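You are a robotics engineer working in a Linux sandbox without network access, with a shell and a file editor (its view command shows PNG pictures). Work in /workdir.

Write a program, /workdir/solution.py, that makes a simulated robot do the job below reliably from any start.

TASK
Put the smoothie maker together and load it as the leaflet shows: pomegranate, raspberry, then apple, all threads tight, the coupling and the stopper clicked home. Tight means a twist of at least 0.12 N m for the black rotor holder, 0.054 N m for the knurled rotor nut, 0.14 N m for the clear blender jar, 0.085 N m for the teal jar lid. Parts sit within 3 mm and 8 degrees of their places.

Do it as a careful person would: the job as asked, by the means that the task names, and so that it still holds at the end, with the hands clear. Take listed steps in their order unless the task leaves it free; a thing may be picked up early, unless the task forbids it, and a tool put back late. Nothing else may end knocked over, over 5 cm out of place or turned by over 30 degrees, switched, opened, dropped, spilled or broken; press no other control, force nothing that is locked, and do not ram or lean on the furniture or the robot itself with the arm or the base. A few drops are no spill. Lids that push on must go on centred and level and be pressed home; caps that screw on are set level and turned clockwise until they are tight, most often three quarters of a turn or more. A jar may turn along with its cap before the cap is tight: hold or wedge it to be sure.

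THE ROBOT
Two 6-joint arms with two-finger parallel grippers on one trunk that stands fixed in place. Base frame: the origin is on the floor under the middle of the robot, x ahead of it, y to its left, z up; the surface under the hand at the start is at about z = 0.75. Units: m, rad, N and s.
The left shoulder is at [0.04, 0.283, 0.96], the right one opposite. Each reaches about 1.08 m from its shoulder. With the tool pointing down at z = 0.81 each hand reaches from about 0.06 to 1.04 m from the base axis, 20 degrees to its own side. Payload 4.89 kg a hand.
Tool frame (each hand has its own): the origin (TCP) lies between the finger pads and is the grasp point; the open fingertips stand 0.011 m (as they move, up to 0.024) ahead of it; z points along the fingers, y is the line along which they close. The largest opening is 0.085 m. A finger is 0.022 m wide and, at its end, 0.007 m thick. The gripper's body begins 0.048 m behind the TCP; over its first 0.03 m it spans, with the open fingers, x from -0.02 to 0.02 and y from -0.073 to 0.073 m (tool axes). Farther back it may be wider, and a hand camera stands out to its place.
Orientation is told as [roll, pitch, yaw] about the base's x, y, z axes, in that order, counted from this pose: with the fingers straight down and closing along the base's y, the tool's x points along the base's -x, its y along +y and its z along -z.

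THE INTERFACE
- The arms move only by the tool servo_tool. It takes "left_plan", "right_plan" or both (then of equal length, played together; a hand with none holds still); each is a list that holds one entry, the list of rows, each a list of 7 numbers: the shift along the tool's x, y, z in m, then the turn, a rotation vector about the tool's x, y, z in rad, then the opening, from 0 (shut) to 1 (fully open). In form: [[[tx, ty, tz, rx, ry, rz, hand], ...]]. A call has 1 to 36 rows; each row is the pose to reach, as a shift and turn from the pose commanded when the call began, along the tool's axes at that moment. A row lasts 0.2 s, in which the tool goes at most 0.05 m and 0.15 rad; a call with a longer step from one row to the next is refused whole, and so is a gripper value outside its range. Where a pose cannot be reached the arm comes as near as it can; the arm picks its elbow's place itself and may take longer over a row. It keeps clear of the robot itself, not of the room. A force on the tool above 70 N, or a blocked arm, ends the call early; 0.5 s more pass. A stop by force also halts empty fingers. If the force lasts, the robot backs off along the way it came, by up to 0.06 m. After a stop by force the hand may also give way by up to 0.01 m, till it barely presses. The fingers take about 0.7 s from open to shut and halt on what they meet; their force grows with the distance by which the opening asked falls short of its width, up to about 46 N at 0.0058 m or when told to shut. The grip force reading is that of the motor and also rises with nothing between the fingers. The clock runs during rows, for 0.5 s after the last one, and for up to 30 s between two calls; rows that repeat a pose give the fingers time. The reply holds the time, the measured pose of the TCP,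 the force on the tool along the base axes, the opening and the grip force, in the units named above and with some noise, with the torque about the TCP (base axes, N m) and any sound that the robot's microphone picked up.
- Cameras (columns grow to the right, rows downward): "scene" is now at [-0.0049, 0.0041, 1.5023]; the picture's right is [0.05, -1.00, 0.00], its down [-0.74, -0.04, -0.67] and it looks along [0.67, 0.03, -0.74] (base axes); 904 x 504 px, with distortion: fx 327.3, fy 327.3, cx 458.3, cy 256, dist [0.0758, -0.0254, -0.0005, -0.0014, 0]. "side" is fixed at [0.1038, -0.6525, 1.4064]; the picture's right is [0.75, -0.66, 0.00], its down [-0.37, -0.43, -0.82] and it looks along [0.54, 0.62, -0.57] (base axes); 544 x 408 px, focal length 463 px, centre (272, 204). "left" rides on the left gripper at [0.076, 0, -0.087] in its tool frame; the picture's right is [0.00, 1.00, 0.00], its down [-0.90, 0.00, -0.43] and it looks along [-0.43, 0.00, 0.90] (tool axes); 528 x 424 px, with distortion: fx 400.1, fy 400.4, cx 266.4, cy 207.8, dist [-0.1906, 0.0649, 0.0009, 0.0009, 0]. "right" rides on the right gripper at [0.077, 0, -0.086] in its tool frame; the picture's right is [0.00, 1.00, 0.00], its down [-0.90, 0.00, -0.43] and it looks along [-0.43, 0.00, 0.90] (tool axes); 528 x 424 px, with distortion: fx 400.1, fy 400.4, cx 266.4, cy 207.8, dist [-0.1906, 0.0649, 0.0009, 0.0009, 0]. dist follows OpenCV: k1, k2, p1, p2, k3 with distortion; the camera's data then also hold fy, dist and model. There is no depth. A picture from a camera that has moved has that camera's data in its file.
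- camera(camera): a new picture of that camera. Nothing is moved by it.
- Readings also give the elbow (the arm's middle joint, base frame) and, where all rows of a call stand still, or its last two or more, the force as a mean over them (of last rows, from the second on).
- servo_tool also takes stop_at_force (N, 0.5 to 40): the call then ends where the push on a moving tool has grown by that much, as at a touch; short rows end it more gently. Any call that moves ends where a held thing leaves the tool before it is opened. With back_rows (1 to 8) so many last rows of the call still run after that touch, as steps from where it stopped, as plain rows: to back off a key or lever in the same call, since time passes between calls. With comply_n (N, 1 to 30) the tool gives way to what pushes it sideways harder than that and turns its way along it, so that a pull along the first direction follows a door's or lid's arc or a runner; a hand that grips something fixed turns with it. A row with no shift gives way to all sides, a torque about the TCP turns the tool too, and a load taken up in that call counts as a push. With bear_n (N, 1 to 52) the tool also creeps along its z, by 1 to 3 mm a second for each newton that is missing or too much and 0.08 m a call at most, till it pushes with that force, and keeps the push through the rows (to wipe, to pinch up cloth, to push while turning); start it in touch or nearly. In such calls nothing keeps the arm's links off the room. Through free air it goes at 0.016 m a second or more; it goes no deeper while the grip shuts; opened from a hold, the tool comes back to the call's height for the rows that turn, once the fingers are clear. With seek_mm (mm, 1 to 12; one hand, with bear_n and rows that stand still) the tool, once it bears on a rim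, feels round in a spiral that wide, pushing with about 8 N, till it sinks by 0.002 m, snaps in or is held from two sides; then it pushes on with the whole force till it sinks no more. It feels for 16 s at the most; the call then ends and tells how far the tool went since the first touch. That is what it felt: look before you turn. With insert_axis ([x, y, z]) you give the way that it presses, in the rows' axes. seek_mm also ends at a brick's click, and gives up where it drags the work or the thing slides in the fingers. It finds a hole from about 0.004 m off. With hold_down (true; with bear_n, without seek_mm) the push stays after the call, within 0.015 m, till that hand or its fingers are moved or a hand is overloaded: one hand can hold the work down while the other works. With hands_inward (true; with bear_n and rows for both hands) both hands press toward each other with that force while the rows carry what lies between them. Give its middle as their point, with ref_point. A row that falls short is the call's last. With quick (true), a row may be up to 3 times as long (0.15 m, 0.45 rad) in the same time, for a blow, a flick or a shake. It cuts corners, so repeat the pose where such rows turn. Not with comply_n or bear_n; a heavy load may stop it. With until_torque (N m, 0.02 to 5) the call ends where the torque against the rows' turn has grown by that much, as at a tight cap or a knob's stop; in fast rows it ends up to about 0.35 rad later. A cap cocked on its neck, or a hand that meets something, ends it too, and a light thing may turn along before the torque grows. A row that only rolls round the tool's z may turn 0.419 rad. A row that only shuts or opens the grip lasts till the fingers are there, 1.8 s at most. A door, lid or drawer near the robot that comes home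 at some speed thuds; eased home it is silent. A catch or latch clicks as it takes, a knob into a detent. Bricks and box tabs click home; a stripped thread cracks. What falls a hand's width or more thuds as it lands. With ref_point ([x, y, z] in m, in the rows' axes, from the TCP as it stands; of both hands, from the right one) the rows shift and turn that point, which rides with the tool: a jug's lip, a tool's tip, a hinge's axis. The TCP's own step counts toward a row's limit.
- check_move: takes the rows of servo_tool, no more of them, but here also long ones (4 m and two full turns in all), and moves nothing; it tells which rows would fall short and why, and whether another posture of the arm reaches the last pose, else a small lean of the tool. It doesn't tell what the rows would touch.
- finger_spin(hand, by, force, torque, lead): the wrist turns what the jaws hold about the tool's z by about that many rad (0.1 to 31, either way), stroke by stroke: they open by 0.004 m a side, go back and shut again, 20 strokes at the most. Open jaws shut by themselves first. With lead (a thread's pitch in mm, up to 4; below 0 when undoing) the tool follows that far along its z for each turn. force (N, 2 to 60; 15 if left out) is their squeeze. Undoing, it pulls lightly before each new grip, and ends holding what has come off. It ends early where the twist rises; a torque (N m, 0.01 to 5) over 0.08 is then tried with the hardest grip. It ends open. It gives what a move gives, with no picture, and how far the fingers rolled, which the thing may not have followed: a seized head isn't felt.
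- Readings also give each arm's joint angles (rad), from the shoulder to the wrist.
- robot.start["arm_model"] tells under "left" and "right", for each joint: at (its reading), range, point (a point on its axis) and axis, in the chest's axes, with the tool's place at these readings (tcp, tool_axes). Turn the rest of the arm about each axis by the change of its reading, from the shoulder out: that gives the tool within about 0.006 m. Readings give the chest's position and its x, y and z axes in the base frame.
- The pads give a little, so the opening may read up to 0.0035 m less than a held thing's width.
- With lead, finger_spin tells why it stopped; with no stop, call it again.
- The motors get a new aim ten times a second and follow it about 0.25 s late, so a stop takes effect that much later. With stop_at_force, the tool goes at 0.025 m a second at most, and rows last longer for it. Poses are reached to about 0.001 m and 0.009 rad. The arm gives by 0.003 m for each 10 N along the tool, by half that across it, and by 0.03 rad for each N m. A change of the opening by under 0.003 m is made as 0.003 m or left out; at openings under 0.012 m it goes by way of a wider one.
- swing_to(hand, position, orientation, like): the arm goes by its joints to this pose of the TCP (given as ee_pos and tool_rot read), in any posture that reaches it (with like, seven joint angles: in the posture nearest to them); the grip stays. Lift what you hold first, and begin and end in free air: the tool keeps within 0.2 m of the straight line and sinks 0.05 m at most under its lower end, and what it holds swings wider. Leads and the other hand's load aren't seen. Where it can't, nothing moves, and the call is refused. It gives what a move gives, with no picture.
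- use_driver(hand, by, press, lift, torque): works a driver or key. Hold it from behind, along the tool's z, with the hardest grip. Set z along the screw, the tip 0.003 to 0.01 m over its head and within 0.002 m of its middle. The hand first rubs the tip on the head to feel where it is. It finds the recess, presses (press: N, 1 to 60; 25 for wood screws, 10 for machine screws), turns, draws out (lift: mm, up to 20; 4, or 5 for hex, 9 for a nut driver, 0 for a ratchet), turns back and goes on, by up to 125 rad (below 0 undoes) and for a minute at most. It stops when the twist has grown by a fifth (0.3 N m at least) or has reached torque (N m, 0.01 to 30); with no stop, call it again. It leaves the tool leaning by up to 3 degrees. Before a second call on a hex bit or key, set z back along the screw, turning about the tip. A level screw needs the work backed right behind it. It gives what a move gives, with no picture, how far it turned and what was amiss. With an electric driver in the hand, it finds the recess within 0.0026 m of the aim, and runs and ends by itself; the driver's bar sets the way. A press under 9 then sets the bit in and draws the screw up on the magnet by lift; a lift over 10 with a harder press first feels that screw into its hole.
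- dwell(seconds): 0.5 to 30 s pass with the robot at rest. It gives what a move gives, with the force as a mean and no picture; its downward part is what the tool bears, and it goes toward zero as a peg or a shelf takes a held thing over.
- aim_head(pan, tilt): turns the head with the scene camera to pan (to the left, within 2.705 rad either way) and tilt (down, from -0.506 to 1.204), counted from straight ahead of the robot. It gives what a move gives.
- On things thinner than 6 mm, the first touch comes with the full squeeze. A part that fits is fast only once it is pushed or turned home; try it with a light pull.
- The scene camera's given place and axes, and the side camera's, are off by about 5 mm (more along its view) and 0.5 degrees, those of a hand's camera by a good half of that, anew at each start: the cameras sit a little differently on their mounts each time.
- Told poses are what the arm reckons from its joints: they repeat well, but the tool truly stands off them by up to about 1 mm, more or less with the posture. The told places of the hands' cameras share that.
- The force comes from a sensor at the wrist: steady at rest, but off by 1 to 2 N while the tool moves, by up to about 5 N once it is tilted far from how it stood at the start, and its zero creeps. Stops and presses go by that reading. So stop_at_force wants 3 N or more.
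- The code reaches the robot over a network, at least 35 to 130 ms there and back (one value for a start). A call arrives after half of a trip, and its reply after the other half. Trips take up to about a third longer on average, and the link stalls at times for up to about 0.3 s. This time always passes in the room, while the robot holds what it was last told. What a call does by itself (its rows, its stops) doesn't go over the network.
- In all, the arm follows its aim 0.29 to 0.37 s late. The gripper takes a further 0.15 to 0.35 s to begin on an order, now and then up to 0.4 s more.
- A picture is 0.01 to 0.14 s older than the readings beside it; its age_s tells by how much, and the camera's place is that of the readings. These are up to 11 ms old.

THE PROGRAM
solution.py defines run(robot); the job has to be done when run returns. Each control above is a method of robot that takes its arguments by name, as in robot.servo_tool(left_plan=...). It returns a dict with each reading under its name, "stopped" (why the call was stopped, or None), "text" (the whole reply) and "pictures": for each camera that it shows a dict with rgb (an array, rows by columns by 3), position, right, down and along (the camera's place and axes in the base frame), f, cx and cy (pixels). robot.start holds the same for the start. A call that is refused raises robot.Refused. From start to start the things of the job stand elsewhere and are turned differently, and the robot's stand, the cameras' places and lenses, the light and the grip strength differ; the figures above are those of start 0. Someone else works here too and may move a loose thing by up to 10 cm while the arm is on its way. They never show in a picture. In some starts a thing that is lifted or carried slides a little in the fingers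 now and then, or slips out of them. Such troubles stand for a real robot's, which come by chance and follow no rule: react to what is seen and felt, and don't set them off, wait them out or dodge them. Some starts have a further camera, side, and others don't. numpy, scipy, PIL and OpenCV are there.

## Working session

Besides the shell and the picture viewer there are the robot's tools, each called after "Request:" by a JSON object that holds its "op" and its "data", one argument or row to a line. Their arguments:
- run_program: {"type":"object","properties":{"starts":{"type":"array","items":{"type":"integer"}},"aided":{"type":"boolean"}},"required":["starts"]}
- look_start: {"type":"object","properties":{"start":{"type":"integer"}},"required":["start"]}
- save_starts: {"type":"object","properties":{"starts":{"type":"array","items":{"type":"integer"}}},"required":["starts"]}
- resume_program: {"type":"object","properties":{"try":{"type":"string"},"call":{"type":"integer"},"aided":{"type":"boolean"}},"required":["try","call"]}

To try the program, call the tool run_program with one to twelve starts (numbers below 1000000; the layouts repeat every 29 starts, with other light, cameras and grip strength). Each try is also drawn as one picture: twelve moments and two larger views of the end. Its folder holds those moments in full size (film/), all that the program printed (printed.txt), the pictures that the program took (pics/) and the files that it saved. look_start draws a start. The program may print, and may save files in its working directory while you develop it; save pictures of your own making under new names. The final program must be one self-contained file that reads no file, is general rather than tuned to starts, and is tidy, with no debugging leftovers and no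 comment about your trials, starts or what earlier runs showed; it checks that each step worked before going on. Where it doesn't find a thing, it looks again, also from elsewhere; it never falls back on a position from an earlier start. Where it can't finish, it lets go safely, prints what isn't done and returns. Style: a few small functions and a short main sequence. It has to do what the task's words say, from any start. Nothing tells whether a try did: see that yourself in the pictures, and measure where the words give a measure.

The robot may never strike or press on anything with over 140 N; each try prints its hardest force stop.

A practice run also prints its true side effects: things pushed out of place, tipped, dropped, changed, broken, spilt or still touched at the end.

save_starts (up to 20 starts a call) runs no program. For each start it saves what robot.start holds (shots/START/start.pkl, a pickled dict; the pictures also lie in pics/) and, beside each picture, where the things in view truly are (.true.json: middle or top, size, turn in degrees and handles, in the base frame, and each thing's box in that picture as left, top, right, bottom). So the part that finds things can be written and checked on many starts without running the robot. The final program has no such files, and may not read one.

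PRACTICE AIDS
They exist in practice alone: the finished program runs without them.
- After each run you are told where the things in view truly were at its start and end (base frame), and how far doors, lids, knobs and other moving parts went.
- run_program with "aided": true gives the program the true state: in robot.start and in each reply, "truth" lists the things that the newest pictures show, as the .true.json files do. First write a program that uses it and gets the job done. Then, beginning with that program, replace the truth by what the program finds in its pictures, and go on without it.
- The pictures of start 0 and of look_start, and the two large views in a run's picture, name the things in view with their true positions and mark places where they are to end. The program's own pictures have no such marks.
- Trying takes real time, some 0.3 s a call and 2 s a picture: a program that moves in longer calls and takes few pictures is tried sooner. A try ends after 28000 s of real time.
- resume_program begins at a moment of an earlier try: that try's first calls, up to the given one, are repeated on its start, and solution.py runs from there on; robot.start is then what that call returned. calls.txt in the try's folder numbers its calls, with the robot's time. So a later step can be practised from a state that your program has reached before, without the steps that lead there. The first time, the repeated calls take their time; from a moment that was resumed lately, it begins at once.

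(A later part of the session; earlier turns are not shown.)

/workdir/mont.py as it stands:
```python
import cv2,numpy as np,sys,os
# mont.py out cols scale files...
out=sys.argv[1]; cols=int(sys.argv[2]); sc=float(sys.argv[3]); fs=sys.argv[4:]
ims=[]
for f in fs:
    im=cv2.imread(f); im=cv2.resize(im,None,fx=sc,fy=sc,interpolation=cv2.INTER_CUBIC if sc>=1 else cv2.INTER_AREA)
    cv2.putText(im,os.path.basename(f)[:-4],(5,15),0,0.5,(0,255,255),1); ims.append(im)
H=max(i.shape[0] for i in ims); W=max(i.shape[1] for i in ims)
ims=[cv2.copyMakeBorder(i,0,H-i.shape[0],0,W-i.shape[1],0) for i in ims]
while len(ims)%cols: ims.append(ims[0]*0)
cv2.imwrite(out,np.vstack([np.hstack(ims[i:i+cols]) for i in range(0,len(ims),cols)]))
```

Request:
{"op": "run_program", "data": {
  "starts": [3,4,5,7,8,11,14,19,21,23,26,28],
  "aided": true
}}

```text
start 3: the program ran to its end; ended at 53 s after 31 calls; force stops 0; side effects: none; picture: runs/026_start3/film.png
truly, at the start (base frame, m): white motor base middle [0.767, -0.001, 0.788], turned -91.0 degrees; pink sealing ring middle [0.815, 0.223, 0.768], turned -99.0 degrees; steel rotor middle [0.905, 0.21, 0.771], turned -99.0 degrees; frozen pomegranate puck middle [0.903, -0.233, 0.763], turned 11.0 degrees; frozen raspberry puck middle [0.599, -0.038, 0.763], turned -103.0 degrees; frozen apple puck middle [0.754, -0.153, 0.77], turned -109.0 degrees; orange drive coupling middle [0.735, 0.198, 0.757], turned -37.0 degrees; black rotor holder middle [0.527, 0.159, 0.777], turned -57.0 degrees; knurled rotor nut middle [0.857, 0.135, 0.756], turned 39.0 degrees; clear blender jar middle [0.907, 0.035, 0.779], turned -94.0 degrees; teal jar lid middle [0.643, 0.104, 0.76], turned -128.0 degrees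; white stopper middle [0.767, 0.12, 0.759], turned 159.0 degrees; red bottle cap middle [0.68, -0.295, 0.758], turned -90.0 degrees; pink bottle cap middle [0.68, -0.365, 0.758], turned -90.0 degrees; pink bottle cap middle [0.745, -0.295, 0.758], turned -90.0 degrees; small drying board middle [0.857, 0.217, 0.76], turned -99.0 degrees
truly, at the end (base frame, m): white motor base middle [0.767, -0.001, 0.788], turned -91.0 degrees; pink sealing ring middle [0.815, 0.223, 0.768], turned -99.0 degrees; steel rotor middle [0.905, 0.21, 0.771], turned -99.0 degrees; frozen pomegranate puck middle [0.903, -0.233, 0.763], turned 11.0 degrees; frozen raspberry puck middle [0.599, -0.038, 0.763], turned -103.0 degrees; frozen apple puck middle [0.754, -0.153, 0.77], turned -109.0 degrees; orange drive coupling middle [0.735, 0.198, 0.757], turned -37.0 degrees; black rotor holder middle [0.527, 0.159, 0.777], turned -57.0 degrees; knurled rotor nut middle [0.857, 0.135, 0.756], turned 39.0 degrees; clear blender jar middle [0.907, 0.035, 0.779], turned -94.0 degrees; teal jar lid middle [0.643, 0.104, 0.76], turned -128.0 degrees; white stopper middle [0.767, 0.12, 0.759], turned 159.0 degrees; black carrying handle middle [0.675, -0.57, 0.77], turned -90.0 degrees; yellow bottle cap middle [0.68, -0.435, 0.758], turned -90.0 degrees

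start 4: the program ran to its end; ended at 49 s after 31 calls; force stops 0; side effects: none; picture: runs/026_start4/film.png
truly, at the start (base frame, m): white motor base middle [0.841, 0.053, 0.788], turned -91.0 degrees; pink sealing ring middle [0.821, 0.327, 0.768], turned -106.0 degrees; steel rotor middle [0.909, 0.302, 0.771], turned -106.0 degrees; frozen pomegranate puck middle [0.831, -0.158, 0.763], turned -149.0 degrees; frozen raspberry puck middle [0.928, -0.157, 0.763], turned 10.0 degrees; frozen apple puck middle [0.626, 0.035, 0.763], turned 106.0 degrees; orange drive coupling middle [0.738, 0.036, 0.757], turned 87.0 degrees; black rotor holder middle [0.92, 0.178, 0.777], turned -96.0 degrees; knurled rotor nut middle [0.678, 0.113, 0.756], turned 8.0 degrees; clear blender jar middle [0.965, 0.054, 0.779], turned -110.0 degrees; teal jar lid middle [0.671, 0.213, 0.76], turned -75.0 degrees; white stopper middle [0.839, 0.151, 0.759], turned -133.0 degrees; yellow bottle cap middle [0.73, -0.385, 0.758], turned -90.0 degrees; pink bottle cap middle [0.73, -0.315, 0.758], turned -90.0 degrees; red bottle cap middle [0.795, -0.385, 0.758], turned -90.0 degrees; yellow bottle cap middle [0.795, -0.315, 0.758], turned -90.0 degrees
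truly, at the end (base frame, m): white motor base middle [0.841, 0.053, 0.788], turned -91.0 degrees; pink sealing ring middle [0.821, 0.327, 0.768], turned -106.0 degrees; steel rotor middle [0.909, 0.302, 0.771], turned -106.0 degrees; frozen pomegranate puck middle [0.831, -0.158, 0.763], turned -149.0 degrees; frozen raspberry puck middle [0.928, -0.157, 0.763], turned 10.0 degrees; frozen apple puck middle [0.626, 0.035, 0.763], turned 106.0 degrees; orange drive coupling middle [0.738, 0.036, 0.757], turned 87.0 degrees; black rotor holder middle [0.92, 0.178, 0.777], turned -96.0 degrees; knurled rotor nut middle [0.678, 0.113, 0.756], turned 8.0 degrees; clear blender jar middle [0.965, 0.054, 0.779], turned -110.0 degrees; teal jar lid middle [0.671, 0.213, 0.76], turned -75.0 degrees; white stopper middle [0.839, 0.151, 0.759], turned -133.0 degrees

start 5: the program ran to its end; ended at 52 s after 31 calls; force stops 0; side effects: none; picture: runs/026_start5/film.png
truly, at the start (base frame, m): white motor base middle [0.837, -0.058, 0.788], turned 81.0 degrees; pink sealing ring middle [0.852, 0.2, 0.768], turned -74.0 degrees; steel rotor middle [0.939, 0.224, 0.771], turned -74.0 degrees; frozen pomegranate puck middle [0.866, -0.273, 0.77], turned 154.0 degrees; frozen raspberry puck middle [0.903, -0.189, 0.769], turned 172.0 degrees; frozen apple puck middle [0.635, -0.095, 0.763], turned 41.0 degrees; orange drive coupling middle [0.724, -0.036, 0.757], turned -128.0 degrees; black rotor holder middle [0.617, 0.061, 0.777], turned -25.0 degrees; knurled rotor nut middle [0.931, -0.092, 0.756], turned -127.0 degrees; clear blender jar middle [0.905, 0.073, 0.779], turned 144.0 degrees; teal jar lid middle [0.629, 0.178, 0.76],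 turned -105.0 degrees; white stopper middle [0.73, 0.082, 0.759], turned -140.0 degrees; red bottle cap middle [0.73, -0.345, 0.758], turned -90.0 degrees; pink bottle cap middle [0.73, -0.415, 0.758], turned -90.0 degrees; pink bottle cap middle [0.795, -0.345, 0.758], turned -90.0 degrees; long white plate middle [0.79, -0.213, 0.753], turned -102.0 degrees
truly, at the end (base frame, m): white motor base middle [0.837, -0.058, 0.788], turned 81.0 degrees; pink sealing ring middle [0.852, 0.2, 0.768], turned -74.0 degrees; steel rotor middle [0.939, 0.224, 0.771], turned -74.0 degrees; frozen pomegranate puck middle [0.866, -0.273, 0.77], turned 154.0 degrees; frozen raspberry puck middle [0.903, -0.189, 0.769], turned 172.0 degrees; frozen apple puck middle [0.635, -0.095, 0.763], turned 41.0 degrees; orange drive coupling middle [0.724, -0.036, 0.757], turned -128.0 degrees; black rotor holder middle [0.617, 0.061, 0.777], turned -25.0 degrees; knurled rotor nut middle [0.931, -0.092, 0.756], turned -127.0 degrees; clear blender jar middle [0.905, 0.073, 0.779], turned 144.0 degrees; teal jar lid middle [0.629, 0.178, 0.76], turned -105.0 degrees; white stopper middle [0.73, 0.082, 0.759], turned -140.0 degrees

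start 7: the program ran to its end; ended at 49 s after 31 calls; force stops 0; side effects: none; picture: runs/026_start7/film.png
truly, at the start (base frame, m): white motor base middle [0.706, 0.107, 0.788], turned 164.0 degrees; pink sealing ring middle [0.93, 0.229, 0.768], turned -100.0 degrees; steel rotor middle [1.02, 0.214, 0.771], turned -100.0 degrees; frozen pomegranate puck middle [0.934, -0.265, 0.763], turned -99.0 degrees; frozen raspberry puck middle [0.962, -0.051, 0.763], turned -126.0 degrees; frozen apple puck middle [0.777, -0.053, 0.763], turned 75.0 degrees; orange drive coupling middle [0.742, 0.013, 0.757], turned -179.0 degrees; black rotor holder middle [0.927, 0.08, 0.777], turned -103.0 degrees; knurled rotor nut middle [0.677, -0.134, 0.756], turned -158.0 degrees; clear blender jar middle [0.817, 0.279, 0.779], turned 156.0 degrees; teal jar lid middle [0.673, -0.039, 0.76], turned -14.0 degrees; white stopper middle [0.863, -0.103, 0.759], turned 69.0 degrees; red bottle cap middle [0.78, -0.345, 0.758], turned -90.0 degrees; pink bottle cap middle [0.78, -0.415, 0.758], turned -90.0 degrees; pink bottle cap middle [0.845, -0.345, 0.758], turned -90.0 degrees; yellow bottle cap middle [0.845, -0.415, 0.758], turned -90.0 degrees
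truly, at the end (base frame, m): white motor base middle [0.706, 0.107, 0.788], turned 164.0 degrees; pink sealing ring middle [0.93, 0.229, 0.768], turned -100.0 degrees; steel rotor middle [1.02, 0.214, 0.771], turned -100.0 degrees; frozen pomegranate puck middle [0.934, -0.265, 0.763], turned -99.0 degrees; frozen raspberry puck middle [0.962, -0.051, 0.763], turned -126.0 degrees; frozen apple puck middle [0.777, -0.053, 0.763], turned 75.0 degrees; orange drive coupling middle [0.742, 0.013, 0.757], turned -179.0 degrees; black rotor holder middle [0.927, 0.08, 0.777], turned -103.0 degrees; knurled rotor nut middle [0.677, -0.134, 0.756], turned -158.0 degrees; clear blender jar middle [0.817, 0.279, 0.779], turned 156.0 degrees; teal jar lid middle [0.673, -0.039, 0.76], turned -14.0 degrees; white stopper middle [0.863, -0.103, 0.759], turned 69.0 degrees

start 8: the program ran to its end; ended at 54 s after 31 calls; force stops 0; side effects: none; picture: runs/026_start8/film.png
truly, at the start (base frame, m): white motor base middle [0.6, -0.167, 0.788], turned -88.0 degrees; pink sealing ring middle [0.892, 0.089, 0.768], turned -92.0 degrees; steel rotor middle [0.983, 0.085, 0.771], turned -92.0 degrees; frozen pomegranate puck middle [0.94, -0.316, 0.77], turned -137.0 degrees; frozen raspberry puck middle [0.839, -0.378, 0.767], turned 146.0 degrees; frozen apple puck middle [0.658, 0.075, 0.763], turned 155.0 degrees; orange drive coupling middle [0.99, 0.178, 0.757], turned -177.0 degrees; black rotor holder middle [0.758, -0.1, 0.777], turned -88.0 degrees; knurled rotor nut middle [0.859, -0.076, 0.756], turned 14.0 degrees; clear blender jar middle [0.922, -0.156, 0.779], turned 86.0 degrees; teal jar lid middle [0.757, 0.094, 0.76],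 turned 26.0 degrees; white stopper middle [0.824, -0.16, 0.759], turned 133.0 degrees; red bottle cap middle [0.73, -0.445, 0.758], turned -90.0 degrees; pink bottle cap middle [0.73, -0.515, 0.758], turned -90.0 degrees; pink bottle cap middle [0.795, -0.445, 0.758], turned -90.0 degrees; long white plate middle [0.852, -0.311, 0.753], turned -73.0 degrees
truly, at the end (base frame, m): white motor base middle [0.6, -0.167, 0.788], turned -88.0 degrees; pink sealing ring middle [0.892, 0.089, 0.768], turned -92.0 degrees; steel rotor middle [0.983, 0.085, 0.771], turned -92.0 degrees; frozen pomegranate puck middle [0.94, -0.316, 0.77], turned -137.0 degrees; frozen raspberry puck middle [0.839, -0.378, 0.767], turned 146.0 degrees; frozen apple puck middle [0.658, 0.075, 0.763], turned 155.0 degrees; orange drive coupling middle [0.99, 0.178, 0.757], turned -177.0 degrees; black rotor holder middle [0.758, -0.1, 0.777], turned -88.0 degrees; knurled rotor nut middle [0.859, -0.076, 0.756], turned 14.0 degrees; clear blender jar middle [0.922, -0.156, 0.779], turned 86.0 degrees; teal jar lid middle [0.757, 0.094, 0.76], turned 26.0 degrees; white stopper middle [0.824, -0.16, 0.759], turned 133.0 degrees

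start 11: the program ran to its end; ended at 51 s after 31 calls; force stops 0; side effects: none; picture: runs/026_start11/film.png
truly, at the start (base frame, m): white motor base middle [0.719, -0.125, 0.788], turned -91.0 degrees; pink sealing ring middle [0.779, 0.095, 0.768], turned -91.0 degrees; steel rotor middle [0.87, 0.094, 0.771], turned -91.0 degrees; frozen pomegranate puck middle [0.696, -0.223, 0.768], turned -70.0 degrees; frozen raspberry puck middle [0.661, 0.007, 0.763], turned 94.0 degrees; frozen apple puck middle [0.806, -0.372, 0.763], turned -139.0 degrees; orange drive coupling middle [0.955, 0.145, 0.757], turned -61.0 degrees; black rotor holder middle [0.598, 0.16, 0.777], turned 168.0 degrees; knurled rotor nut middle [0.739, -0.001, 0.756], turned -102.0 degrees; clear blender jar middle [0.858, -0.096, 0.779], turned -113.0 degrees; teal jar lid middle [0.575, -0.001, 0.76], turned 151.0 degrees; white stopper middle [0.548, -0.182, 0.759], turned -142.0 degrees; pomegranate shot bottle middle [0.77, -0.445, 0.79], turned -90.0 degrees; pink bottle cap middle [0.695, -0.445, 0.758], turned -90.0 degrees; apple shot bottle middle [0.77, -0.515, 0.79], turned -90.0 degrees; red bottle cap middle [0.63, -0.445, 0.758], turned -90.0 degrees
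truly, at the end (base frame, m): white motor base middle [0.719, -0.125, 0.788], turned -91.0 degrees; pink sealing ring middle [0.779, 0.095, 0.768], turned -91.0 degrees; steel rotor middle [0.87, 0.094, 0.771], turned -91.0 degrees; frozen pomegranate puck middle [0.696, -0.223, 0.768], turned -70.0 degrees; frozen raspberry puck middle [0.661, 0.007, 0.763], turned 94.0 degrees; frozen apple puck middle [0.806, -0.372, 0.763], turned -139.0 degrees; orange drive coupling middle [0.955, 0.145, 0.757], turned -61.0 degrees; black rotor holder middle [0.598, 0.16, 0.777], turned 168.0 degrees; knurled rotor nut middle [0.739, -0.001, 0.756], turned -102.0 degrees; clear blender jar middle [0.858, -0.096, 0.779], turned -113.0 degrees; teal jar lid middle [0.575, -0.001, 0.76], turned 151.0 degrees; white stopper middle [0.548, -0.182, 0.759], turned -142.0 degrees; pink bottle cap middle [0.63, -0.515, 0.758], turned -90.0 degrees; red bottle cap middle [0.63, -0.445, 0.758], turned -90.0 degrees; yellow bottle cap middle [0.63, -0.585, 0.758], turned -90.0 degrees

start 14: the program ran to its end; ended at 50 s after 31 calls; force stops 0; side effects: none; picture: runs/026_start14/film.png
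truly, at the start (base frame, m): white motor base middle [0.766, -0.16, 0.788], turned -89.0 degrees; pink sealing ring middle [0.75, 0.093, 0.768], turned -92.0 degrees; steel rotor middle [0.841, 0.09, 0.771], turned -92.0 degrees; frozen pomegranate puck middle [0.611, -0.107, 0.763], turned 156.0 degrees; frozen raspberry puck middle [0.792, -0.358, 0.77], turned -88.0 degrees; frozen apple puck middle [0.871, -0.113, 0.763], turned -54.0 degrees; orange drive coupling middle [0.674, -0.105, 0.757], turned -101.0 degrees; black rotor holder middle [0.792, -0.013, 0.777], turned -88.0 degrees; knurled rotor nut middle [1.037, 0.043, 0.756], turned 80.0 degrees; clear blender jar middle [0.89, -0.031, 0.811], turned -88.0 degrees; teal jar lid middle [0.825, 0.198, 0.76], turned 79.0 degrees; white stopper middle [0.584, -0.028, 0.759], turned 173.0 degrees; small drying board middle [0.793, 0.092, 0.76], turned -92.0 degrees; red bottle cap middle [0.68, -0.445, 0.758], turned -90.0 degrees; pink bottle cap middle [0.68, -0.515, 0.758], turned -90.0 degrees; pink bottle cap middle [0.745, -0.445, 0.758], turned -90.0 degrees
truly, at the end (base frame, m): white motor base middle [0.766, -0.16, 0.788], turned -89.0 degrees; pink sealing ring middle [0.75, 0.093, 0.768], turned -92.0 degrees; steel rotor middle [0.841, 0.09, 0.771], turned -92.0 degrees; frozen pomegranate puck middle [0.611, -0.107, 0.763], turned 156.0 degrees; frozen raspberry puck middle [0.792, -0.358, 0.77], turned -88.0 degrees; frozen apple puck middle [0.871, -0.113, 0.763], turned -54.0 degrees; orange drive coupling middle [0.674, -0.105, 0.757], turned -101.0 degrees; black rotor holder middle [0.792, -0.013, 0.777], turned -88.0 degrees; knurled rotor nut middle [1.037, 0.043, 0.756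], turned 80.0 degrees; clear blender jar middle [0.89, -0.031, 0.811], turned -88.0 degrees; teal jar lid middle [0.825, 0.198, 0.76], turned 79.0 degrees; white stopper middle [0.584, -0.028, 0.759], turned 173.0 degrees; pink bottle cap middle [0.68, -0.515, 0.758], turned -90.0 degrees; red bottle cap middle [0.68, -0.445, 0.758], turned -90.0 degrees; yellow bottle cap middle [0.68, -0.585, 0.758], turned -90.0 degrees

start 19: the program ran to its end; ended at 51 s after 31 calls; force stops 0; side effects: none; picture: runs/026_start19/film.png
truly, at the start (base frame, m): white motor base middle [0.776, -0.085, 0.788], turned -85.0 degrees; pink sealing ring middle [0.791, 0.138, 0.768], turned -87.0 degrees; steel rotor middle [0.882, 0.142, 0.771], turned -87.0 degrees; frozen pomegranate puck middle [0.655, -0.051, 0.763], turned 7.0 degrees; frozen raspberry puck middle [0.835, -0.32, 0.763], turned 102.0 degrees; frozen apple puck middle [0.743, -0.184, 0.769], turned -79.0 degrees; orange drive coupling middle [0.65, 0.165, 0.757], turned 21.0 degrees; black rotor holder middle [0.871, 0.037, 0.777], turned -70.0 degrees; knurled rotor nut middle [0.904, -0.068, 0.756], turned -151.0 degrees; clear blender jar middle [1.001, 0.165, 0.779], turned 87.0 degrees; teal jar lid middle [0.556, -0.039, 0.76], turned 179.0 degrees; white stopper middle [0.601, -0.262, 0.759], turned 112.0 degrees; red bottle cap middle [0.68, -0.395, 0.758], turned -90.0 degrees; pink bottle cap middle [0.745, -0.395, 0.758], turned -90.0 degrees; pink bottle cap middle [0.68, -0.465, 0.758], turned -90.0 degrees; pomegranate shot bottle middle [0.82, -0.395, 0.79], turned -90.0 degrees
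truly, at the end (base frame, m): white motor base middle [0.776, -0.085, 0.788], turned -85.0 degrees; pink sealing ring middle [0.791, 0.138, 0.768], turned -87.0 degrees; steel rotor middle [0.882, 0.142, 0.771], turned -87.0 degrees; frozen pomegranate puck middle [0.655, -0.051, 0.763], turned 7.0 degrees; frozen raspberry puck middle [0.835, -0.32, 0.763], turned 102.0 degrees; frozen apple puck middle [0.743, -0.184, 0.769], turned -79.0 degrees; orange drive coupling middle [0.65, 0.165, 0.757], turned 21.0 degrees; black rotor holder middle [0.871, 0.037, 0.777], turned -70.0 degrees; knurled rotor nut middle [0.904, -0.068, 0.756], turned -151.0 degrees; clear blender jar middle [1.001, 0.165, 0.779], turned 87.0 degrees; teal jar lid middle [0.556, -0.039, 0.76], turned 179.0 degrees; white stopper middle [0.601, -0.262, 0.759], turned 112.0 degrees; yellow bottle cap middle [0.68, -0.535, 0.758], turned -90.0 degrees; pink bottle cap middle [0.68, -0.465, 0.758], turned -90.0 degrees

start 21: the program ran to its end; ended at 52 s after 31 calls; force stops 0; side effects: none; picture: runs/026_start21/film.png
truly, at the start (base frame, m): white motor base middle [0.712, 0.111, 0.788], turned 79.0 degrees; pink sealing ring middle [0.843, 0.185, 0.768], turned -94.0 degrees; steel rotor middle [0.934, 0.178, 0.771], turned -94.0 degrees; frozen pomegranate puck middle [0.877, -0.086, 0.768], turned 93.0 degrees; frozen raspberry puck middle [0.769, -0.247, 0.763], turned -95.0 degrees; frozen apple puck middle [0.662, -0.189, 0.763], turned 157.0 degrees; orange drive coupling middle [0.672, 0.238, 0.757], turned 21.0 degrees; black rotor holder middle [1.068, 0.176, 0.777], turned -24.0 degrees; knurled rotor nut middle [0.95, 0.264, 0.756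], turned -161.0 degrees; clear blender jar middle [0.876, 0.009, 0.779], turned -164.0 degrees; teal jar lid middle [0.749, -0.026, 0.76], turned 138.0 degrees; white stopper middle [0.959, -0.264, 0.759], turned -24.0 degrees; red bottle cap middle [0.73, -0.345, 0.758], turned -90.0 degrees; pink bottle cap middle [0.795, -0.345, 0.758], turned -90.0 degrees; pink bottle cap middle [0.73, -0.415, 0.758], turned -90.0 degrees; long white plate middle [0.859, -0.135, 0.753], turned -91.0 degrees
truly, at the end (base frame, m): white motor base middle [0.712, 0.111, 0.788], turned 79.0 degrees; pink sealing ring middle [0.843, 0.185, 0.768], turned -94.0 degrees; steel rotor middle [0.934, 0.178, 0.771], turned -94.0 degrees; frozen pomegranate puck middle [0.877, -0.086, 0.768], turned 93.0 degrees; frozen raspberry puck middle [0.769, -0.247, 0.763], turned -95.0 degrees; frozen apple puck middle [0.662, -0.189, 0.763], turned 157.0 degrees; orange drive coupling middle [0.672, 0.238, 0.757], turned 21.0 degrees; black rotor holder middle [1.068, 0.176, 0.777], turned -24.0 degrees; knurled rotor nut middle [0.95, 0.264, 0.756], turned -161.0 degrees; clear blender jar middle [0.876, 0.009, 0.779], turned -164.0 degrees; teal jar lid middle [0.749, -0.026, 0.76], turned 138.0 degrees; white stopper middle [0.959, -0.264, 0.759], turned -24.0 degrees

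start 23: the program ran to its end; ended at 51 s after 31 calls; force stops 0; side effects: none; picture: runs/026_start23/film.png
truly, at the start (base frame, m): white motor base middle [0.806, -0.001, 0.788], turned -70.0 degrees; pink sealing ring middle [0.83, 0.249, 0.768], turned -91.0 degrees; steel rotor middle [0.921, 0.247, 0.771], turned -91.0 degrees; frozen pomegranate puck middle [0.684, 0.083, 0.763], turned 94.0 degrees; frozen raspberry puck middle [0.929, -0.005, 0.763], turned 100.0 degrees; frozen apple puck middle [0.655, -0.138, 0.763], turned -105.0 degrees; orange drive coupling middle [0.911, 0.112, 0.757], turned -20.0 degrees; black rotor holder middle [0.832, 0.129, 0.777], turned -45.0 degrees; knurled rotor nut middle [0.823, -0.246, 0.756], turned -92.0 degrees; clear blender jar middle [1.07, 0.251, 0.779], turned 60.0 degrees; teal jar lid middle [0.648, 0.267, 0.76], turned -122.0 degrees; white stopper middle [0.74, 0.142, 0.759], turned 104.0 degrees; red bottle cap middle [0.73, -0.295, 0.758], turned -90.0 degrees; pink bottle cap middle [0.73, -0.365, 0.758], turned -90.0 degrees; pink bottle cap middle [0.795, -0.295, 0.758], turned -90.0 degrees; yellow bottle cap middle [0.795, -0.365, 0.758], turned -90.0 degrees
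truly, at the end (base frame, m): white motor base middle [0.806, -0.001, 0.788], turned -70.0 degrees; pink sealing ring middle [0.83, 0.249, 0.768], turned -91.0 degrees; steel rotor middle [0.921, 0.247, 0.771], turned -91.0 degrees; frozen pomegranate puck middle [0.684, 0.083, 0.763], turned 94.0 degrees; frozen raspberry puck middle [0.929, -0.005, 0.763], turned 100.0 degrees; frozen apple puck middle [0.655, -0.138, 0.763], turned -105.0 degrees; orange drive coupling middle [0.911, 0.112, 0.757], turned -20.0 degrees; black rotor holder middle [0.832, 0.129, 0.777], turned -45.0 degrees; knurled rotor nut middle [0.823, -0.246, 0.756], turned -92.0 degrees; clear blender jar middle [1.07, 0.251, 0.779], turned 60.0 degrees; teal jar lid middle [0.648, 0.267, 0.76], turned -122.0 degrees; white stopper middle [0.74, 0.142, 0.759], turned 104.0 degrees

start 26: the program ran to its end; ended at 52 s after 31 calls; force stops 0; side effects: none; picture: runs/026_start26/film.png
truly, at the start (base frame, m): white motor base middle [0.737, -0.083, 0.788], turned -85.0 degrees; pink sealing ring middle [0.852, 0.129, 0.768], turned -102.0 degrees; steel rotor middle [0.941, 0.111, 0.771], turned -102.0 degrees; frozen pomegranate puck middle [0.668, -0.379, 0.763], turned 65.0 degrees; frozen raspberry puck middle [0.76, -0.374, 0.763], turned 137.0 degrees; frozen apple puck middle [0.535, -0.217, 0.763], turned -4.0 degrees; orange drive coupling middle [0.625, -0.095, 0.757], turned 123.0 degrees; black rotor holder middle [0.674, 0.051, 0.777], turned -27.0 degrees; knurled rotor nut middle [0.836, 0.019, 0.756], turned 3.0 degrees; clear blender jar middle [0.874, -0.07, 0.779], turned 58.0 degrees; teal jar lid middle [0.709, 0.161, 0.76], turned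 97.0 degrees; white stopper middle [0.875, -0.175, 0.759], turned -129.0 degrees; red bottle cap middle [0.68, -0.445, 0.758], turned -90.0 degrees; pink bottle cap middle [0.68, -0.515, 0.758], turned -90.0 degrees; pink bottle cap middle [0.745, -0.445, 0.758], turned -90.0 degrees; yellow bottle cap middle [0.68, -0.585, 0.758], turned -90.0 degrees
truly, at the end (base frame, m): white motor base middle [0.737, -0.083, 0.788], turned -85.0 degrees; pink sealing ring middle [0.852, 0.129, 0.768], turned -102.0 degrees; steel rotor middle [0.941, 0.111, 0.771], turned -102.0 degrees; frozen pomegranate puck middle [0.668, -0.379, 0.763], turned 65.0 degrees; frozen raspberry puck middle [0.76, -0.374, 0.763], turned 137.0 degrees; frozen apple puck middle [0.535, -0.217, 0.763], turned -4.0 degrees; orange drive coupling middle [0.625, -0.095, 0.757], turned 123.0 degrees; black rotor holder middle [0.674, 0.051, 0.777], turned -27.0 degrees; knurled rotor nut middle [0.836, 0.019, 0.756], turned 3.0 degrees; clear blender jar middle [0.874, -0.07, 0.779], turned 58.0 degrees; teal jar lid middle [0.709, 0.161, 0.76], turned 97.0 degrees; white stopper middle [0.875, -0.175, 0.759], turned -129.0 degrees; pink bottle cap middle [0.68, -0.515, 0.758], turned -90.0 degrees; red bottle cap middle [0.68, -0.445, 0.758], turned -90.0 degrees; yellow bottle cap middle [0.68, -0.585, 0.758], turned -90.0 degrees

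start 28: the program ran to its end; ended at 52 s after 31 calls; force stops 0; side effects: none; picture: runs/026_start28/film.png
truly, at the start (base frame, m): white motor base middle [0.856, -0.047, 0.788], turned -35.0 degrees; pink sealing ring middle [0.8, 0.21, 0.768], turned -95.0 degrees; steel rotor middle [0.891, 0.203, 0.771], turned -95.0 degrees; frozen pomegranate puck middle [0.83, -0.279, 0.763], turned 25.0 degrees; frozen raspberry puck middle [0.651, -0.261, 0.763], turned -175.0 degrees; frozen apple puck middle [0.661, -0.176, 0.767], turned 77.0 degrees; orange drive coupling middle [0.606, -0.065, 0.757], turned -45.0 degrees; black rotor holder middle [0.67, 0.207, 0.777], turned -137.0 degrees; knurled rotor nut middle [0.619, -0.119, 0.756], turned 75.0 degrees; clear blender jar middle [0.657, 0.052, 0.779], turned -74.0 degrees; teal jar lid middle [0.827, 0.101, 0.76], turned -73.0 degrees; white stopper middle [0.72, -0.07, 0.759], turned 106.0 degrees; red bottle cap middle [0.68, -0.345, 0.758], turned -90.0 degrees; pink bottle cap middle [0.68, -0.415, 0.758], turned -90.0 degrees; pink bottle cap middle [0.745, -0.345, 0.758], turned -90.0 degrees; pomegranate shot bottle middle [0.82, -0.345, 0.79], turned -90.0 degrees
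truly, at the end (base frame, m): white motor base middle [0.856, -0.047, 0.788], turned -35.0 degrees; pink sealing ring middle [0.8, 0.21, 0.768], turned -95.0 degrees; steel rotor middle [0.891, 0.203, 0.771], turned -95.0 degrees; frozen pomegranate puck middle [0.83, -0.279, 0.763], turned 25.0 degrees; frozen raspberry puck middle [0.651, -0.261, 0.763], turned -175.0 degrees; frozen apple puck middle [0.661, -0.176, 0.767], turned 77.0 degrees; orange drive coupling middle [0.606, -0.065, 0.757], turned -45.0 degrees; black rotor holder middle [0.67, 0.207, 0.777], turned -137.0 degrees; knurled rotor nut middle [0.619, -0.119, 0.756], turned 75.0 degrees; clear blender jar middle [0.657, 0.052, 0.779], turned -74.0 degrees; teal jar lid middle [0.827, 0.101, 0.76], turned -73.0 degrees; white stopper middle [0.72, -0.07, 0.759], turned 106.0 degrees; yellow bottle cap middle [0.68, -0.485, 0.758], turned -90.0 degrees; black carrying handle middle [0.675, -0.62, 0.77], turned -90.0 degrees; pink bottle cap middle [0.68, -0.415, 0.758], turned -90.0 degrees
```

```bash
cd /workdir; ls runs/026_start3/pics | grep png | tr '\n' ' '; python3 mont.py v/a.png 4 0.75 $(ls runs/026_start3/pics/*.png | grep -v "000_" | grep -v scene)
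```

```text
000_left.png 000_right.png 000_scene.png 000_side.png 006_scene.png 008_left.png 010_left.png 013_left.png 015_left.png 018_left.png 020_left.png 024_right.png 026_right.png 029_right.png 031_right.png 034_right.png 036_right.png 
```

View /workdir/v/a.png

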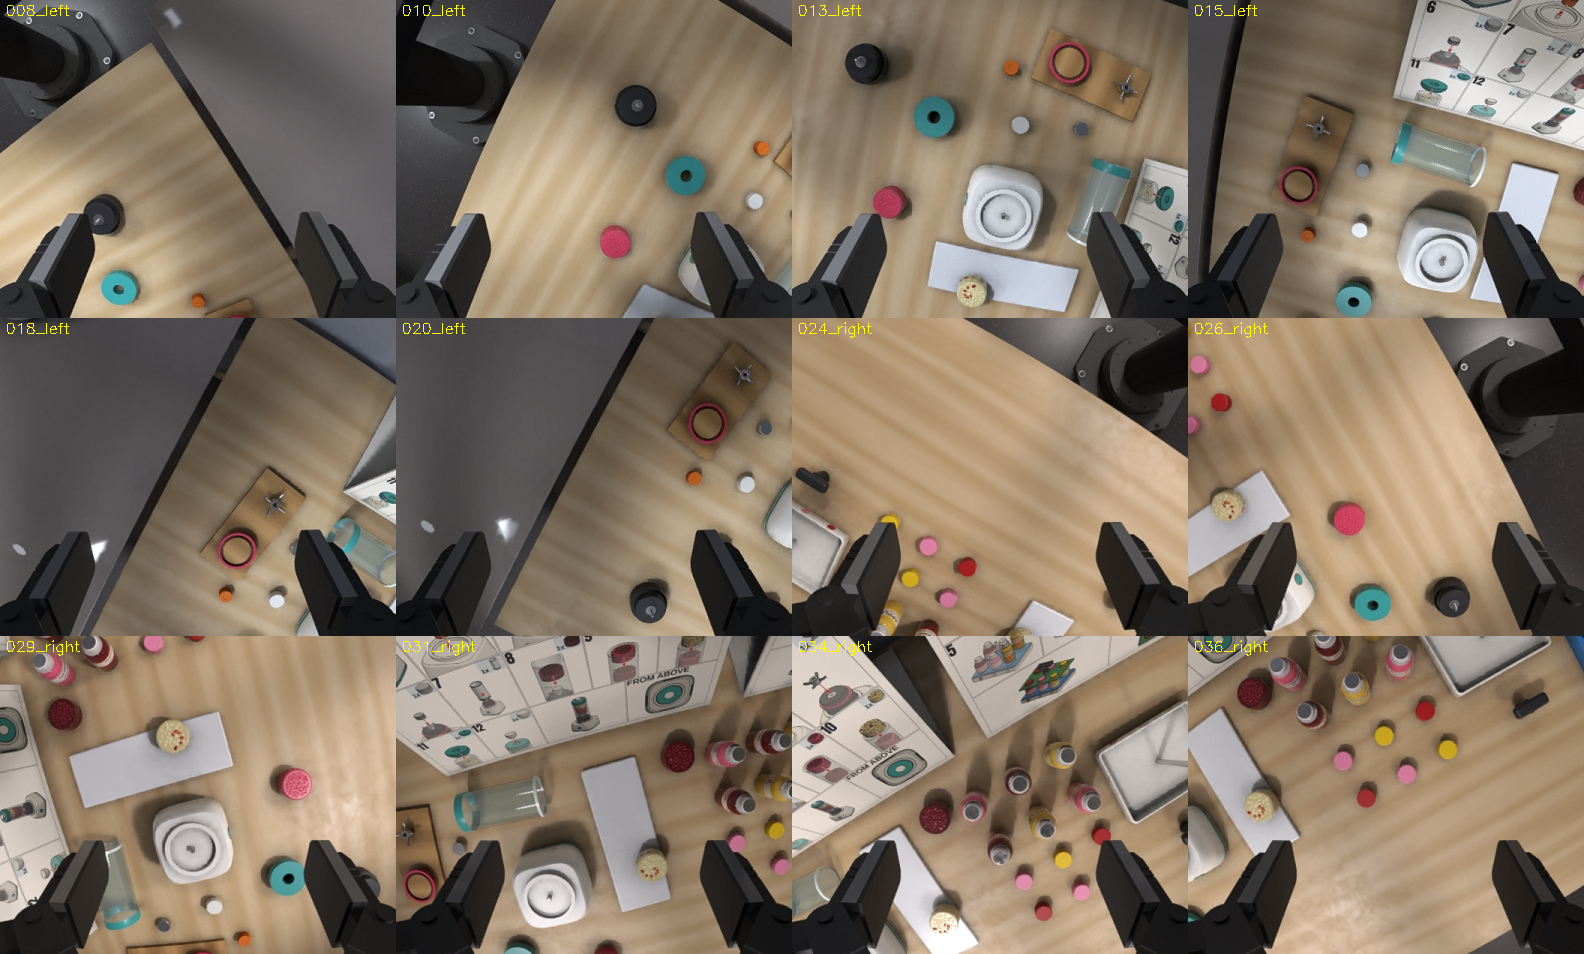

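```bash
cd /workdir; cat > dev/data.py <<'EOF'
import json,glob,cv2,numpy as np,pickle,os,re
KEY={'base':'motor base','ring':'sealing ring','rotor':'steel rotor','pomegranate':'pomegranate puck','raspberry':'raspberry puck','apple':'apple puck','coupling':'coupling','holder':'holder','nut':'rotor nut','jar':'blender jar','lid':'jar lid','stopper':'stopper','plate':'white plate','board':'drying board'}
def load(f):
    d=json.load(open(f[:-4]+'.json')); d['rgb']=cv2.imread(f)[:,:,::-1].copy(); d['side']='left' if 'left' in os.path.basename(f) else 'right'; d['file']=f; return d
def pics(run): return [load(f) for f in sorted(glob.glob(run+'/pics/*.png')) if not os.path.basename(f).startswith('000') and ('left' in os.path.basename(f) or 'right' in os.path.basename(f))]
def things(start):
    T={}
    for f in glob.glob(f'/workdir/shots/{start%29}/pics/*.true.json'):
        d=json.load(open(f)); d=d if isinstance(d,list) else d['things']
        for t in d: T[(t['name'],tuple(t['centre']))]=t
    return list(T.values())
def truth(start):
    return {k:t for t in things(start) for k,n in KEY.items() if n in t['name']}
def proj(d,P):
    q=(P-np.array(d['position']))@np.array([d['right'],d['down'],d['along']]).T
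    x,y=q[:,0]/q[:,2],q[:,1]/q[:,2]; r=x*x+y*y; k=d['dist']; s=1+k[0]*r+k[1]*r*r
    return np.c_[d['cx']+d['f']*(x*s+2*k[2]*x*y+k[3]*(r+2*x*x)), d['cy']+d['fy']*(y*s+k[2]*(r+2*y*y)+2*k[3]*x*y)]
EOF
cat > dev/colstat.py <<'EOF'
import sys; sys.path.insert(0,'/workdir/dev')
from data import *
def feat(rgb):
    L=np.log(cv2.GaussianBlur(rgb.astype(np.float32),(0,0),0.8)+8)
    return np.dstack([L.mean(2),L[...,0]-L[...,1],L[...,1]-L[...,2]])
S={}
for run in sorted(glob.glob('runs/026_*')):
    st=int(run.split('start')[1]); T=truth(st); P=pics(run); W={}
    for d in P: d['F']=feat(d['rgb'])
    for s in('left','right'):
        F=np.concatenate([d['F'][::4,::4].reshape(-1,3) for d in P if d['side']==s]); m=(F[:,1]>0.03)&(F[:,1]<0.35)&(F[:,2]>0.15)&(F[:,2]<0.6)&(F[:,0]>4)
        W[s]=np.median(F[m],0)
    print(st,W['left'].round(2),W['right'].round(2),[round(float(np.median(d['F'][...,0][(np.abs(d['F'][...,1:]-W[d['side']][1:]).max(2)<0.07)])),1) for d in P], P[0]['f'],P[0]['dist'][:2],P[0]['rgb'].shape)
    a=np.arange(0,6.28,0.3); C=np.c_[np.cos(a),np.sin(a),0*a]
    for k,rs,z in [('base',[0.045],0.03),('ring',[0.0265],0.0025),('rotor',[0.005],0.005),('pomegranate',[0.008,0.016],0.013),('raspberry',[0.008,0.016],0.013),('apple',[0.008,0.016],0.013),('coupling',[0.005],0.007),('holder',[0.018],0.01),('nut',[0.005],0.006),('lid',[0.02],0.0105),('stopper',[0.006],0.009),('plate',[0.02],0.003),('board',[0.005],-0.004)]:
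        if k not in T: continue
        pts=np.concatenate([np.array(T[k]['centre'])+C*r+[0,0,z] for r in rs])
        for d in P:
            u=proj(d,pts).round().astype(int)
            if (u.min()<0) or u[:,0].max()>=528 or u[:,1].max()>=270 or np.linalg.norm(pts[0,:2]-d['position'][:2])>0.35: continue
            S.setdefault(k,[]).append(np.median(d['F'][u[:,1],u[:,0]],0)-W[d['side']])
for k,v in S.items():
    v=np.array(v); print(k,len(v),*[np.percentile(v[:,i],[0,10,50,90,100]).round(2) for i in range(3)])
EOF
python3 dev/colstat.py
```

```text
11 [4.91 0.16 0.29] [5.04 0.12 0.25] [5.0, 5.0, 4.8, 4.8, 5.0, 4.9, 5.0, 5.1, 5.0, 5.0, 4.9, 5.1] 400.1 [-0.1906, 0.0649] (424, 528, 3)
14 [4.85 0.12 0.19] [5.18 0.12 0.19] [4.8, 5.0, 4.9, 4.9, 4.8, 4.8, 5.2, 5.3, 5.2, 5.1, 5.1, 5.2] 400.1 [-0.1906, 0.0649] (424, 528, 3)
19 [4.84 0.18 0.29] [5.04 0.12 0.27] [4.9, 4.9, 4.8, 4.9, 4.8, 4.9, 5.1, 5.0, 5.1, 5.0, 5.0, 5.1] 400.1 [-0.1906, 0.0649] (424, 528, 3)
21 [4.65 0.1  0.23] [4.74 0.09 0.21] [4.7, 4.7, 4.7, 4.7, 4.5, 4.6, 4.9, 4.8, 4.7, 4.6, 4.7, 4.7] 400.1 [-0.1906, 0.0649] (424, 528, 3)
23 [4.84 0.15 0.25] [4.99 0.11 0.24] [4.9, 4.9, 4.9, 4.7, 4.8, 4.8, 5.0, 5.0, 5.0, 4.9, 5.0, 5.0] 400.1 [-0.1906, 0.0649] (424, 528, 3)
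26 [4.63 0.17 0.26] [4.98 0.14 0.25] [4.7, 4.7, 4.6, 4.7, 4.5, 4.6, 5.0, 5.0, 5.0, 4.8, 4.8, 5.1] 400.1 [-0.1906, 0.0649] (424, 528, 3)
28 [4.72 0.17 0.25] [4.94 0.17 0.28] [4.7, 4.8, 4.7, 4.6, 4.7, 4.7, 5.0, 5.0, 5.0, 4.9, 4.8, 4.9] 400.1 [-0.1906, 0.0649] (424, 528, 3)
3 [4.83 0.12 0.19] [5.01 0.16 0.23] [4.9, 5.0, 4.8, 4.7, 4.7, 4.8, 5.1, 5.1, 5.0, 4.8, 4.9, 5.0] 400.1 [-0.1906, 0.0649] (424, 528, 3)
4 [4.73 0.15 0.24] [4.97 0.12 0.23] [4.8, 4.9, 4.8, 4.6, 4.6, 4.7, 5.0, 5.0, 5.0, 4.9, 4.9, 4.9] 400.1 [-0.1906, 0.0649] (424, 528, 3)
5 [4.64 0.14 0.2 ] [4.97 0.12 0.19] [4.7, 4.7, 4.7, 4.6, 4.5, 4.7, 5.0, 5.1, 5.0, 4.9, 4.8, 5.0] 400.1 [-0.1906, 0.0649] (424, 528, 3)
7 [4.74 0.13 0.25] [5.   0.11 0.2 ] [4.8, 4.7, 4.7, 4.9, 4.8, 4.8, 5.1, 5.0, 4.9, 5.0, 4.9, 5.0] 400.1 [-0.1906, 0.0649] (424, 528, 3)
8 [4.8  0.2  0.28] [4.77 0.14 0.24] [4.8, 4.8, 4.8, 4.8, 4.7, 4.8, 4.9, 4.8, 4.7, 4.7, 4.7, 4.8] 400.1 [-0.1906, 0.0649] (424, 528, 3)
base 9 [0.18 0.23 0.29 0.35 0.39] [-0.14 -0.14 -0.13 -0.13 -0.13] [-0.22 -0.22 -0.22 -0.2  -0.2 ]
ring 31 [-0.82 -0.74 -0.52 -0.37 -0.31] [0.22 0.3  0.65 0.8  0.81] [-0.47 -0.46 -0.34  0.05  0.11]
rotor 44 [-0.76 -0.57 -0.41 -0.27 -0.03] [-0.13 -0.12 -0.1  -0.04 -0.01] [-0.27 -0.25 -0.21 -0.14 -0.05]
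pomegranate 32 [-1.25 -1.14 -1.   -0.76 -0.49] [0.41 0.61 0.8  0.88 0.96] [-0.4  -0.37 -0.35 -0.3  -0.27]
raspberry 28 [-0.51 -0.47 -0.37 -0.2  -0.04] [0.54 0.81 0.89 0.92 0.93] [-0.55 -0.55 -0.53 -0.49 -0.4 ]
apple 26 [-0.32  0.03  0.13  0.25  0.31] [-0.1  -0.08 -0.07 -0.06 -0.04] [-0.01  0.01  0.02  0.04  0.05]
coupling 29 [-0.68 -0.61 -0.39 -0.26 -0.14] [0.4  0.45 0.5  0.52 0.53] [0.34 0.49 0.62 0.69 0.74]
holder 24 [-1.31 -1.21 -1.04 -0.7  -0.54] [-0.16 -0.15 -0.14 -0.13 -0.13] [-0.3  -0.29 -0.27 -0.25 -0.25]
nut 31 [-0.59 -0.52 -0.39  0.09  0.27] [-0.16 -0.15 -0.14 -0.12 -0.11] [-0.32 -0.27 -0.24 -0.22 -0.21]
lid 24 [-0.5  -0.44 -0.29 -0.04  0.3 ] [-1.02 -0.99 -0.95 -0.74 -0.39] [-0.23 -0.23 -0.23 -0.22 -0.22]
stopper 29 [0.05 0.16 0.31 0.53 0.7 ] [-0.15 -0.15 -0.14 -0.13 -0.12] [-0.23 -0.22 -0.22 -0.21 -0.18]
board 5 [-0.46 -0.38 -0.25 -0.06 -0.02] [0.08 0.08 0.09 0.1  0.1 ] [0.11 0.12 0.15 0.17 0.18]
plate 9 [0.16 0.19 0.31 0.38 0.38] [-0.15 -0.15 -0.15 -0.14 -0.14] [-0.27 -0.26 -0.26 -0.25 -0.25]
```

```bash
cd /workdir; python3 - <<'EOF'
import sys; sys.path.insert(0,'dev')
from data import *
tiles=[]
for st in (3,14):
    T=truth(st); P=pics(f'runs/026_start{st}')
    for k in ['base','jar','rotor','ring','holder','nut','stopper','apple']:
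        c=np.array(T[k]['centre']); best=[]
        for d in P:
            u=proj(d,c[None])[0]
            if 50<u[0]<478 and 50<u[1]<260 and np.linalg.norm(c[:2]-d['position'][:2])<0.35: best.append((np.linalg.norm(c[:2]-d['position'][:2]),u,d))
        _,u,d=min(best,key=lambda b:b[0]); s={'base':80,'jar':80,'nut':24,'stopper':24}.get(k,40)
        tiles.append(cv2.resize(cv2.getRectSubPix(d['rgb'],(2*s,2*s),tuple(u)),(200,200),interpolation=cv2.INTER_CUBIC))
cv2.imwrite('v/a.png',np.vstack([np.hstack(tiles[:8]),np.hstack(tiles[8:])])[:,:,::-1])
for t in things(3): print(t['name'],t['centre'],t.get('size'),t['yaw'])
EOF
```

```text
Traceback (most recent call last):
  File "<stdin>", line 11, in <module>
ValueError: min() iterable argument is empty
```

View /workdir/v/a.png

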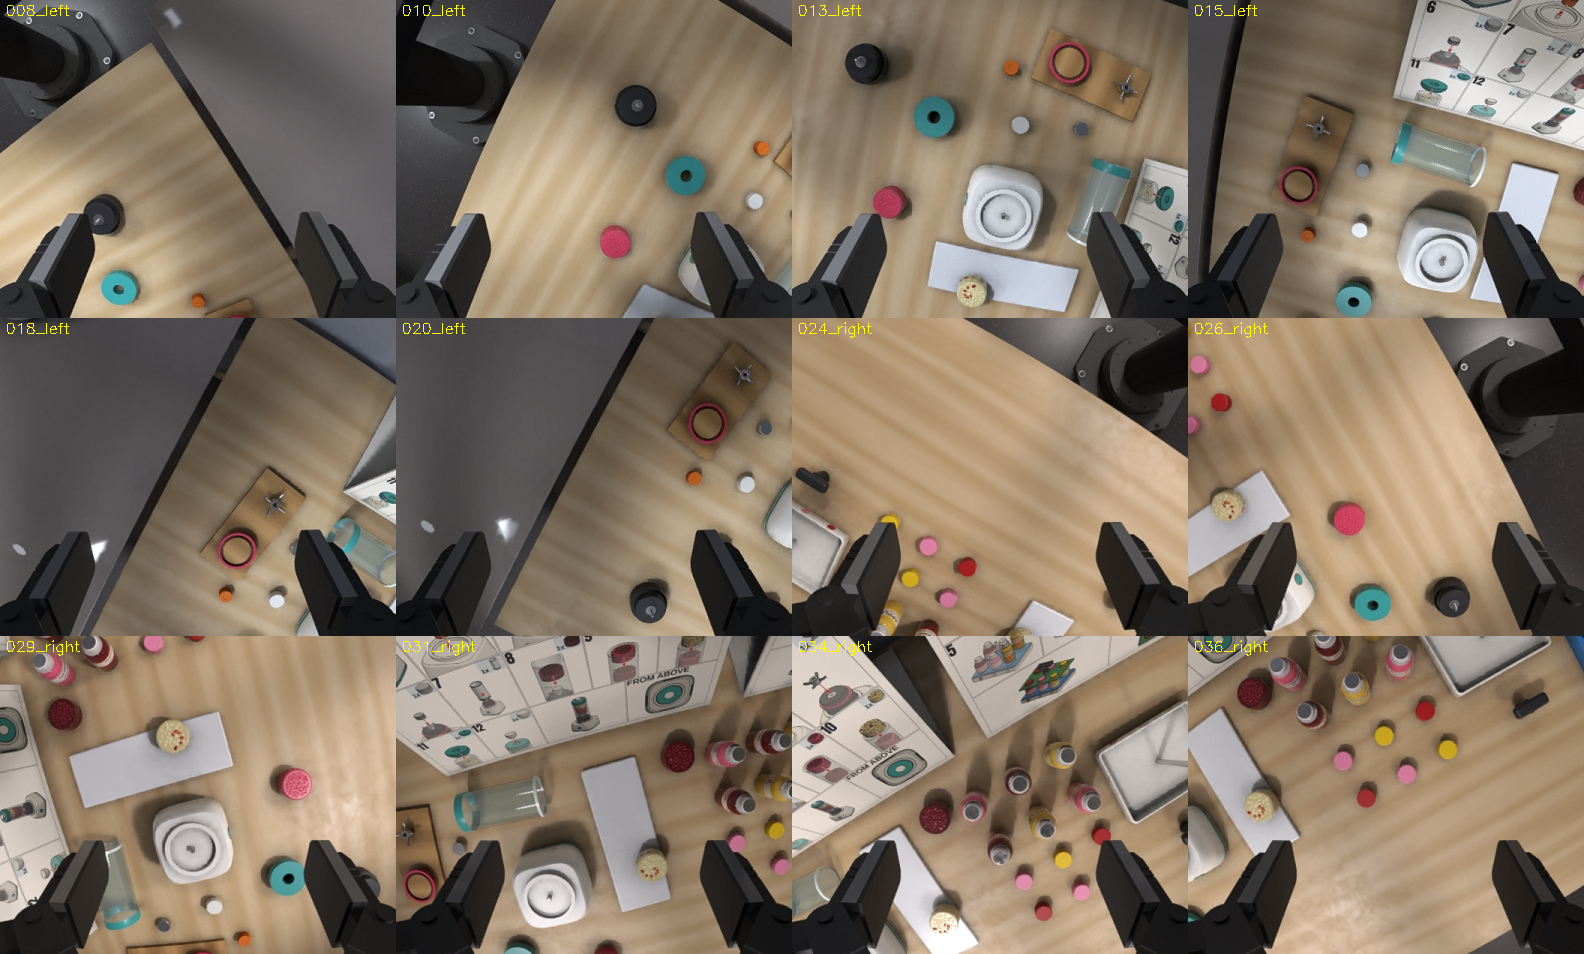

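```bash
cd /workdir; python3 - <<'EOF'
import sys; sys.path.insert(0,'dev')
from data import *
tiles=[]
for st in (3,14):
    T=truth(st); P=pics(f'runs/026_start{st}')
    for k in ['base','jar','rotor','ring','holder','nut','stopper','apple']:
        c=np.array(T[k]['centre']); best=[]
        for d in P:
            u=proj(d,c[None])[0]
            if 30<u[0]<498 and 30<u[1]<350 and np.linalg.norm(c[:2]-d['position'][:2])<0.35: best.append((np.linalg.norm(c[:2]-d['position'][:2]),u,d))
        _,u,d=min(best,key=lambda b:b[0]); s={'base':80,'jar':80,'nut':24,'stopper':24}.get(k,40)
        tiles.append(cv2.resize(cv2.getRectSubPix(d['rgb'],(2*s,2*s),tuple(u)),(200,200),interpolation=cv2.INTER_CUBIC))
cv2.imwrite('v/a.png',np.vstack([np.hstack(tiles[:8]),np.hstack(tiles[8:])])[:,:,::-1])
for t in things(3): print(t['name'],t['centre'],t.get('size'),t['yaw'])
EOF
```

```text
white motor base [0.767, -0.001, 0.788] [0.11, 0.11, 0.076] -91.0
pink sealing ring [0.815, 0.223, 0.768] [0.059, 0.059, 0.005] -99.0
steel rotor [0.905, 0.21, 0.771] [0.04, 0.04, 0.01] -99.0
frozen pomegranate puck [0.903, -0.233, 0.763] [0.046, 0.046, 0.026] 11.0
frozen raspberry puck [0.599, -0.038, 0.763] [0.046, 0.046, 0.026] -103.0
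frozen apple puck [0.754, -0.153, 0.77] [0.046, 0.046, 0.026] -109.0
orange drive coupling [0.735, 0.198, 0.757] [0.021, 0.021, 0.014] -37.0
black rotor holder [0.527, 0.159, 0.777] [0.059, 0.059, 0.055] -57.0
knurled rotor nut [0.857, 0.135, 0.756] [0.021, 0.021, 0.012] 39.0
clear blender jar [0.907, 0.035, 0.779] [0.059, 0.059, 0.122] -94.0
teal jar lid [0.643, 0.104, 0.76] [0.059, 0.059, 0.021] -128.0
white stopper [0.767, 0.12, 0.759] [0.025, 0.025, 0.018] 159.0
red bottle cap [0.68, -0.295, 0.758] [0.028, 0.028, 0.016] -90.0
pink bottle cap [0.68, -0.365, 0.758] [0.028, 0.028, 0.016] -90.0
pink bottle cap [0.745, -0.295, 0.758] [0.028, 0.028, 0.016] -90.0
small drying board [0.857, 0.217, 0.76] [0.08, 0.17, 0.02] -99.0
```

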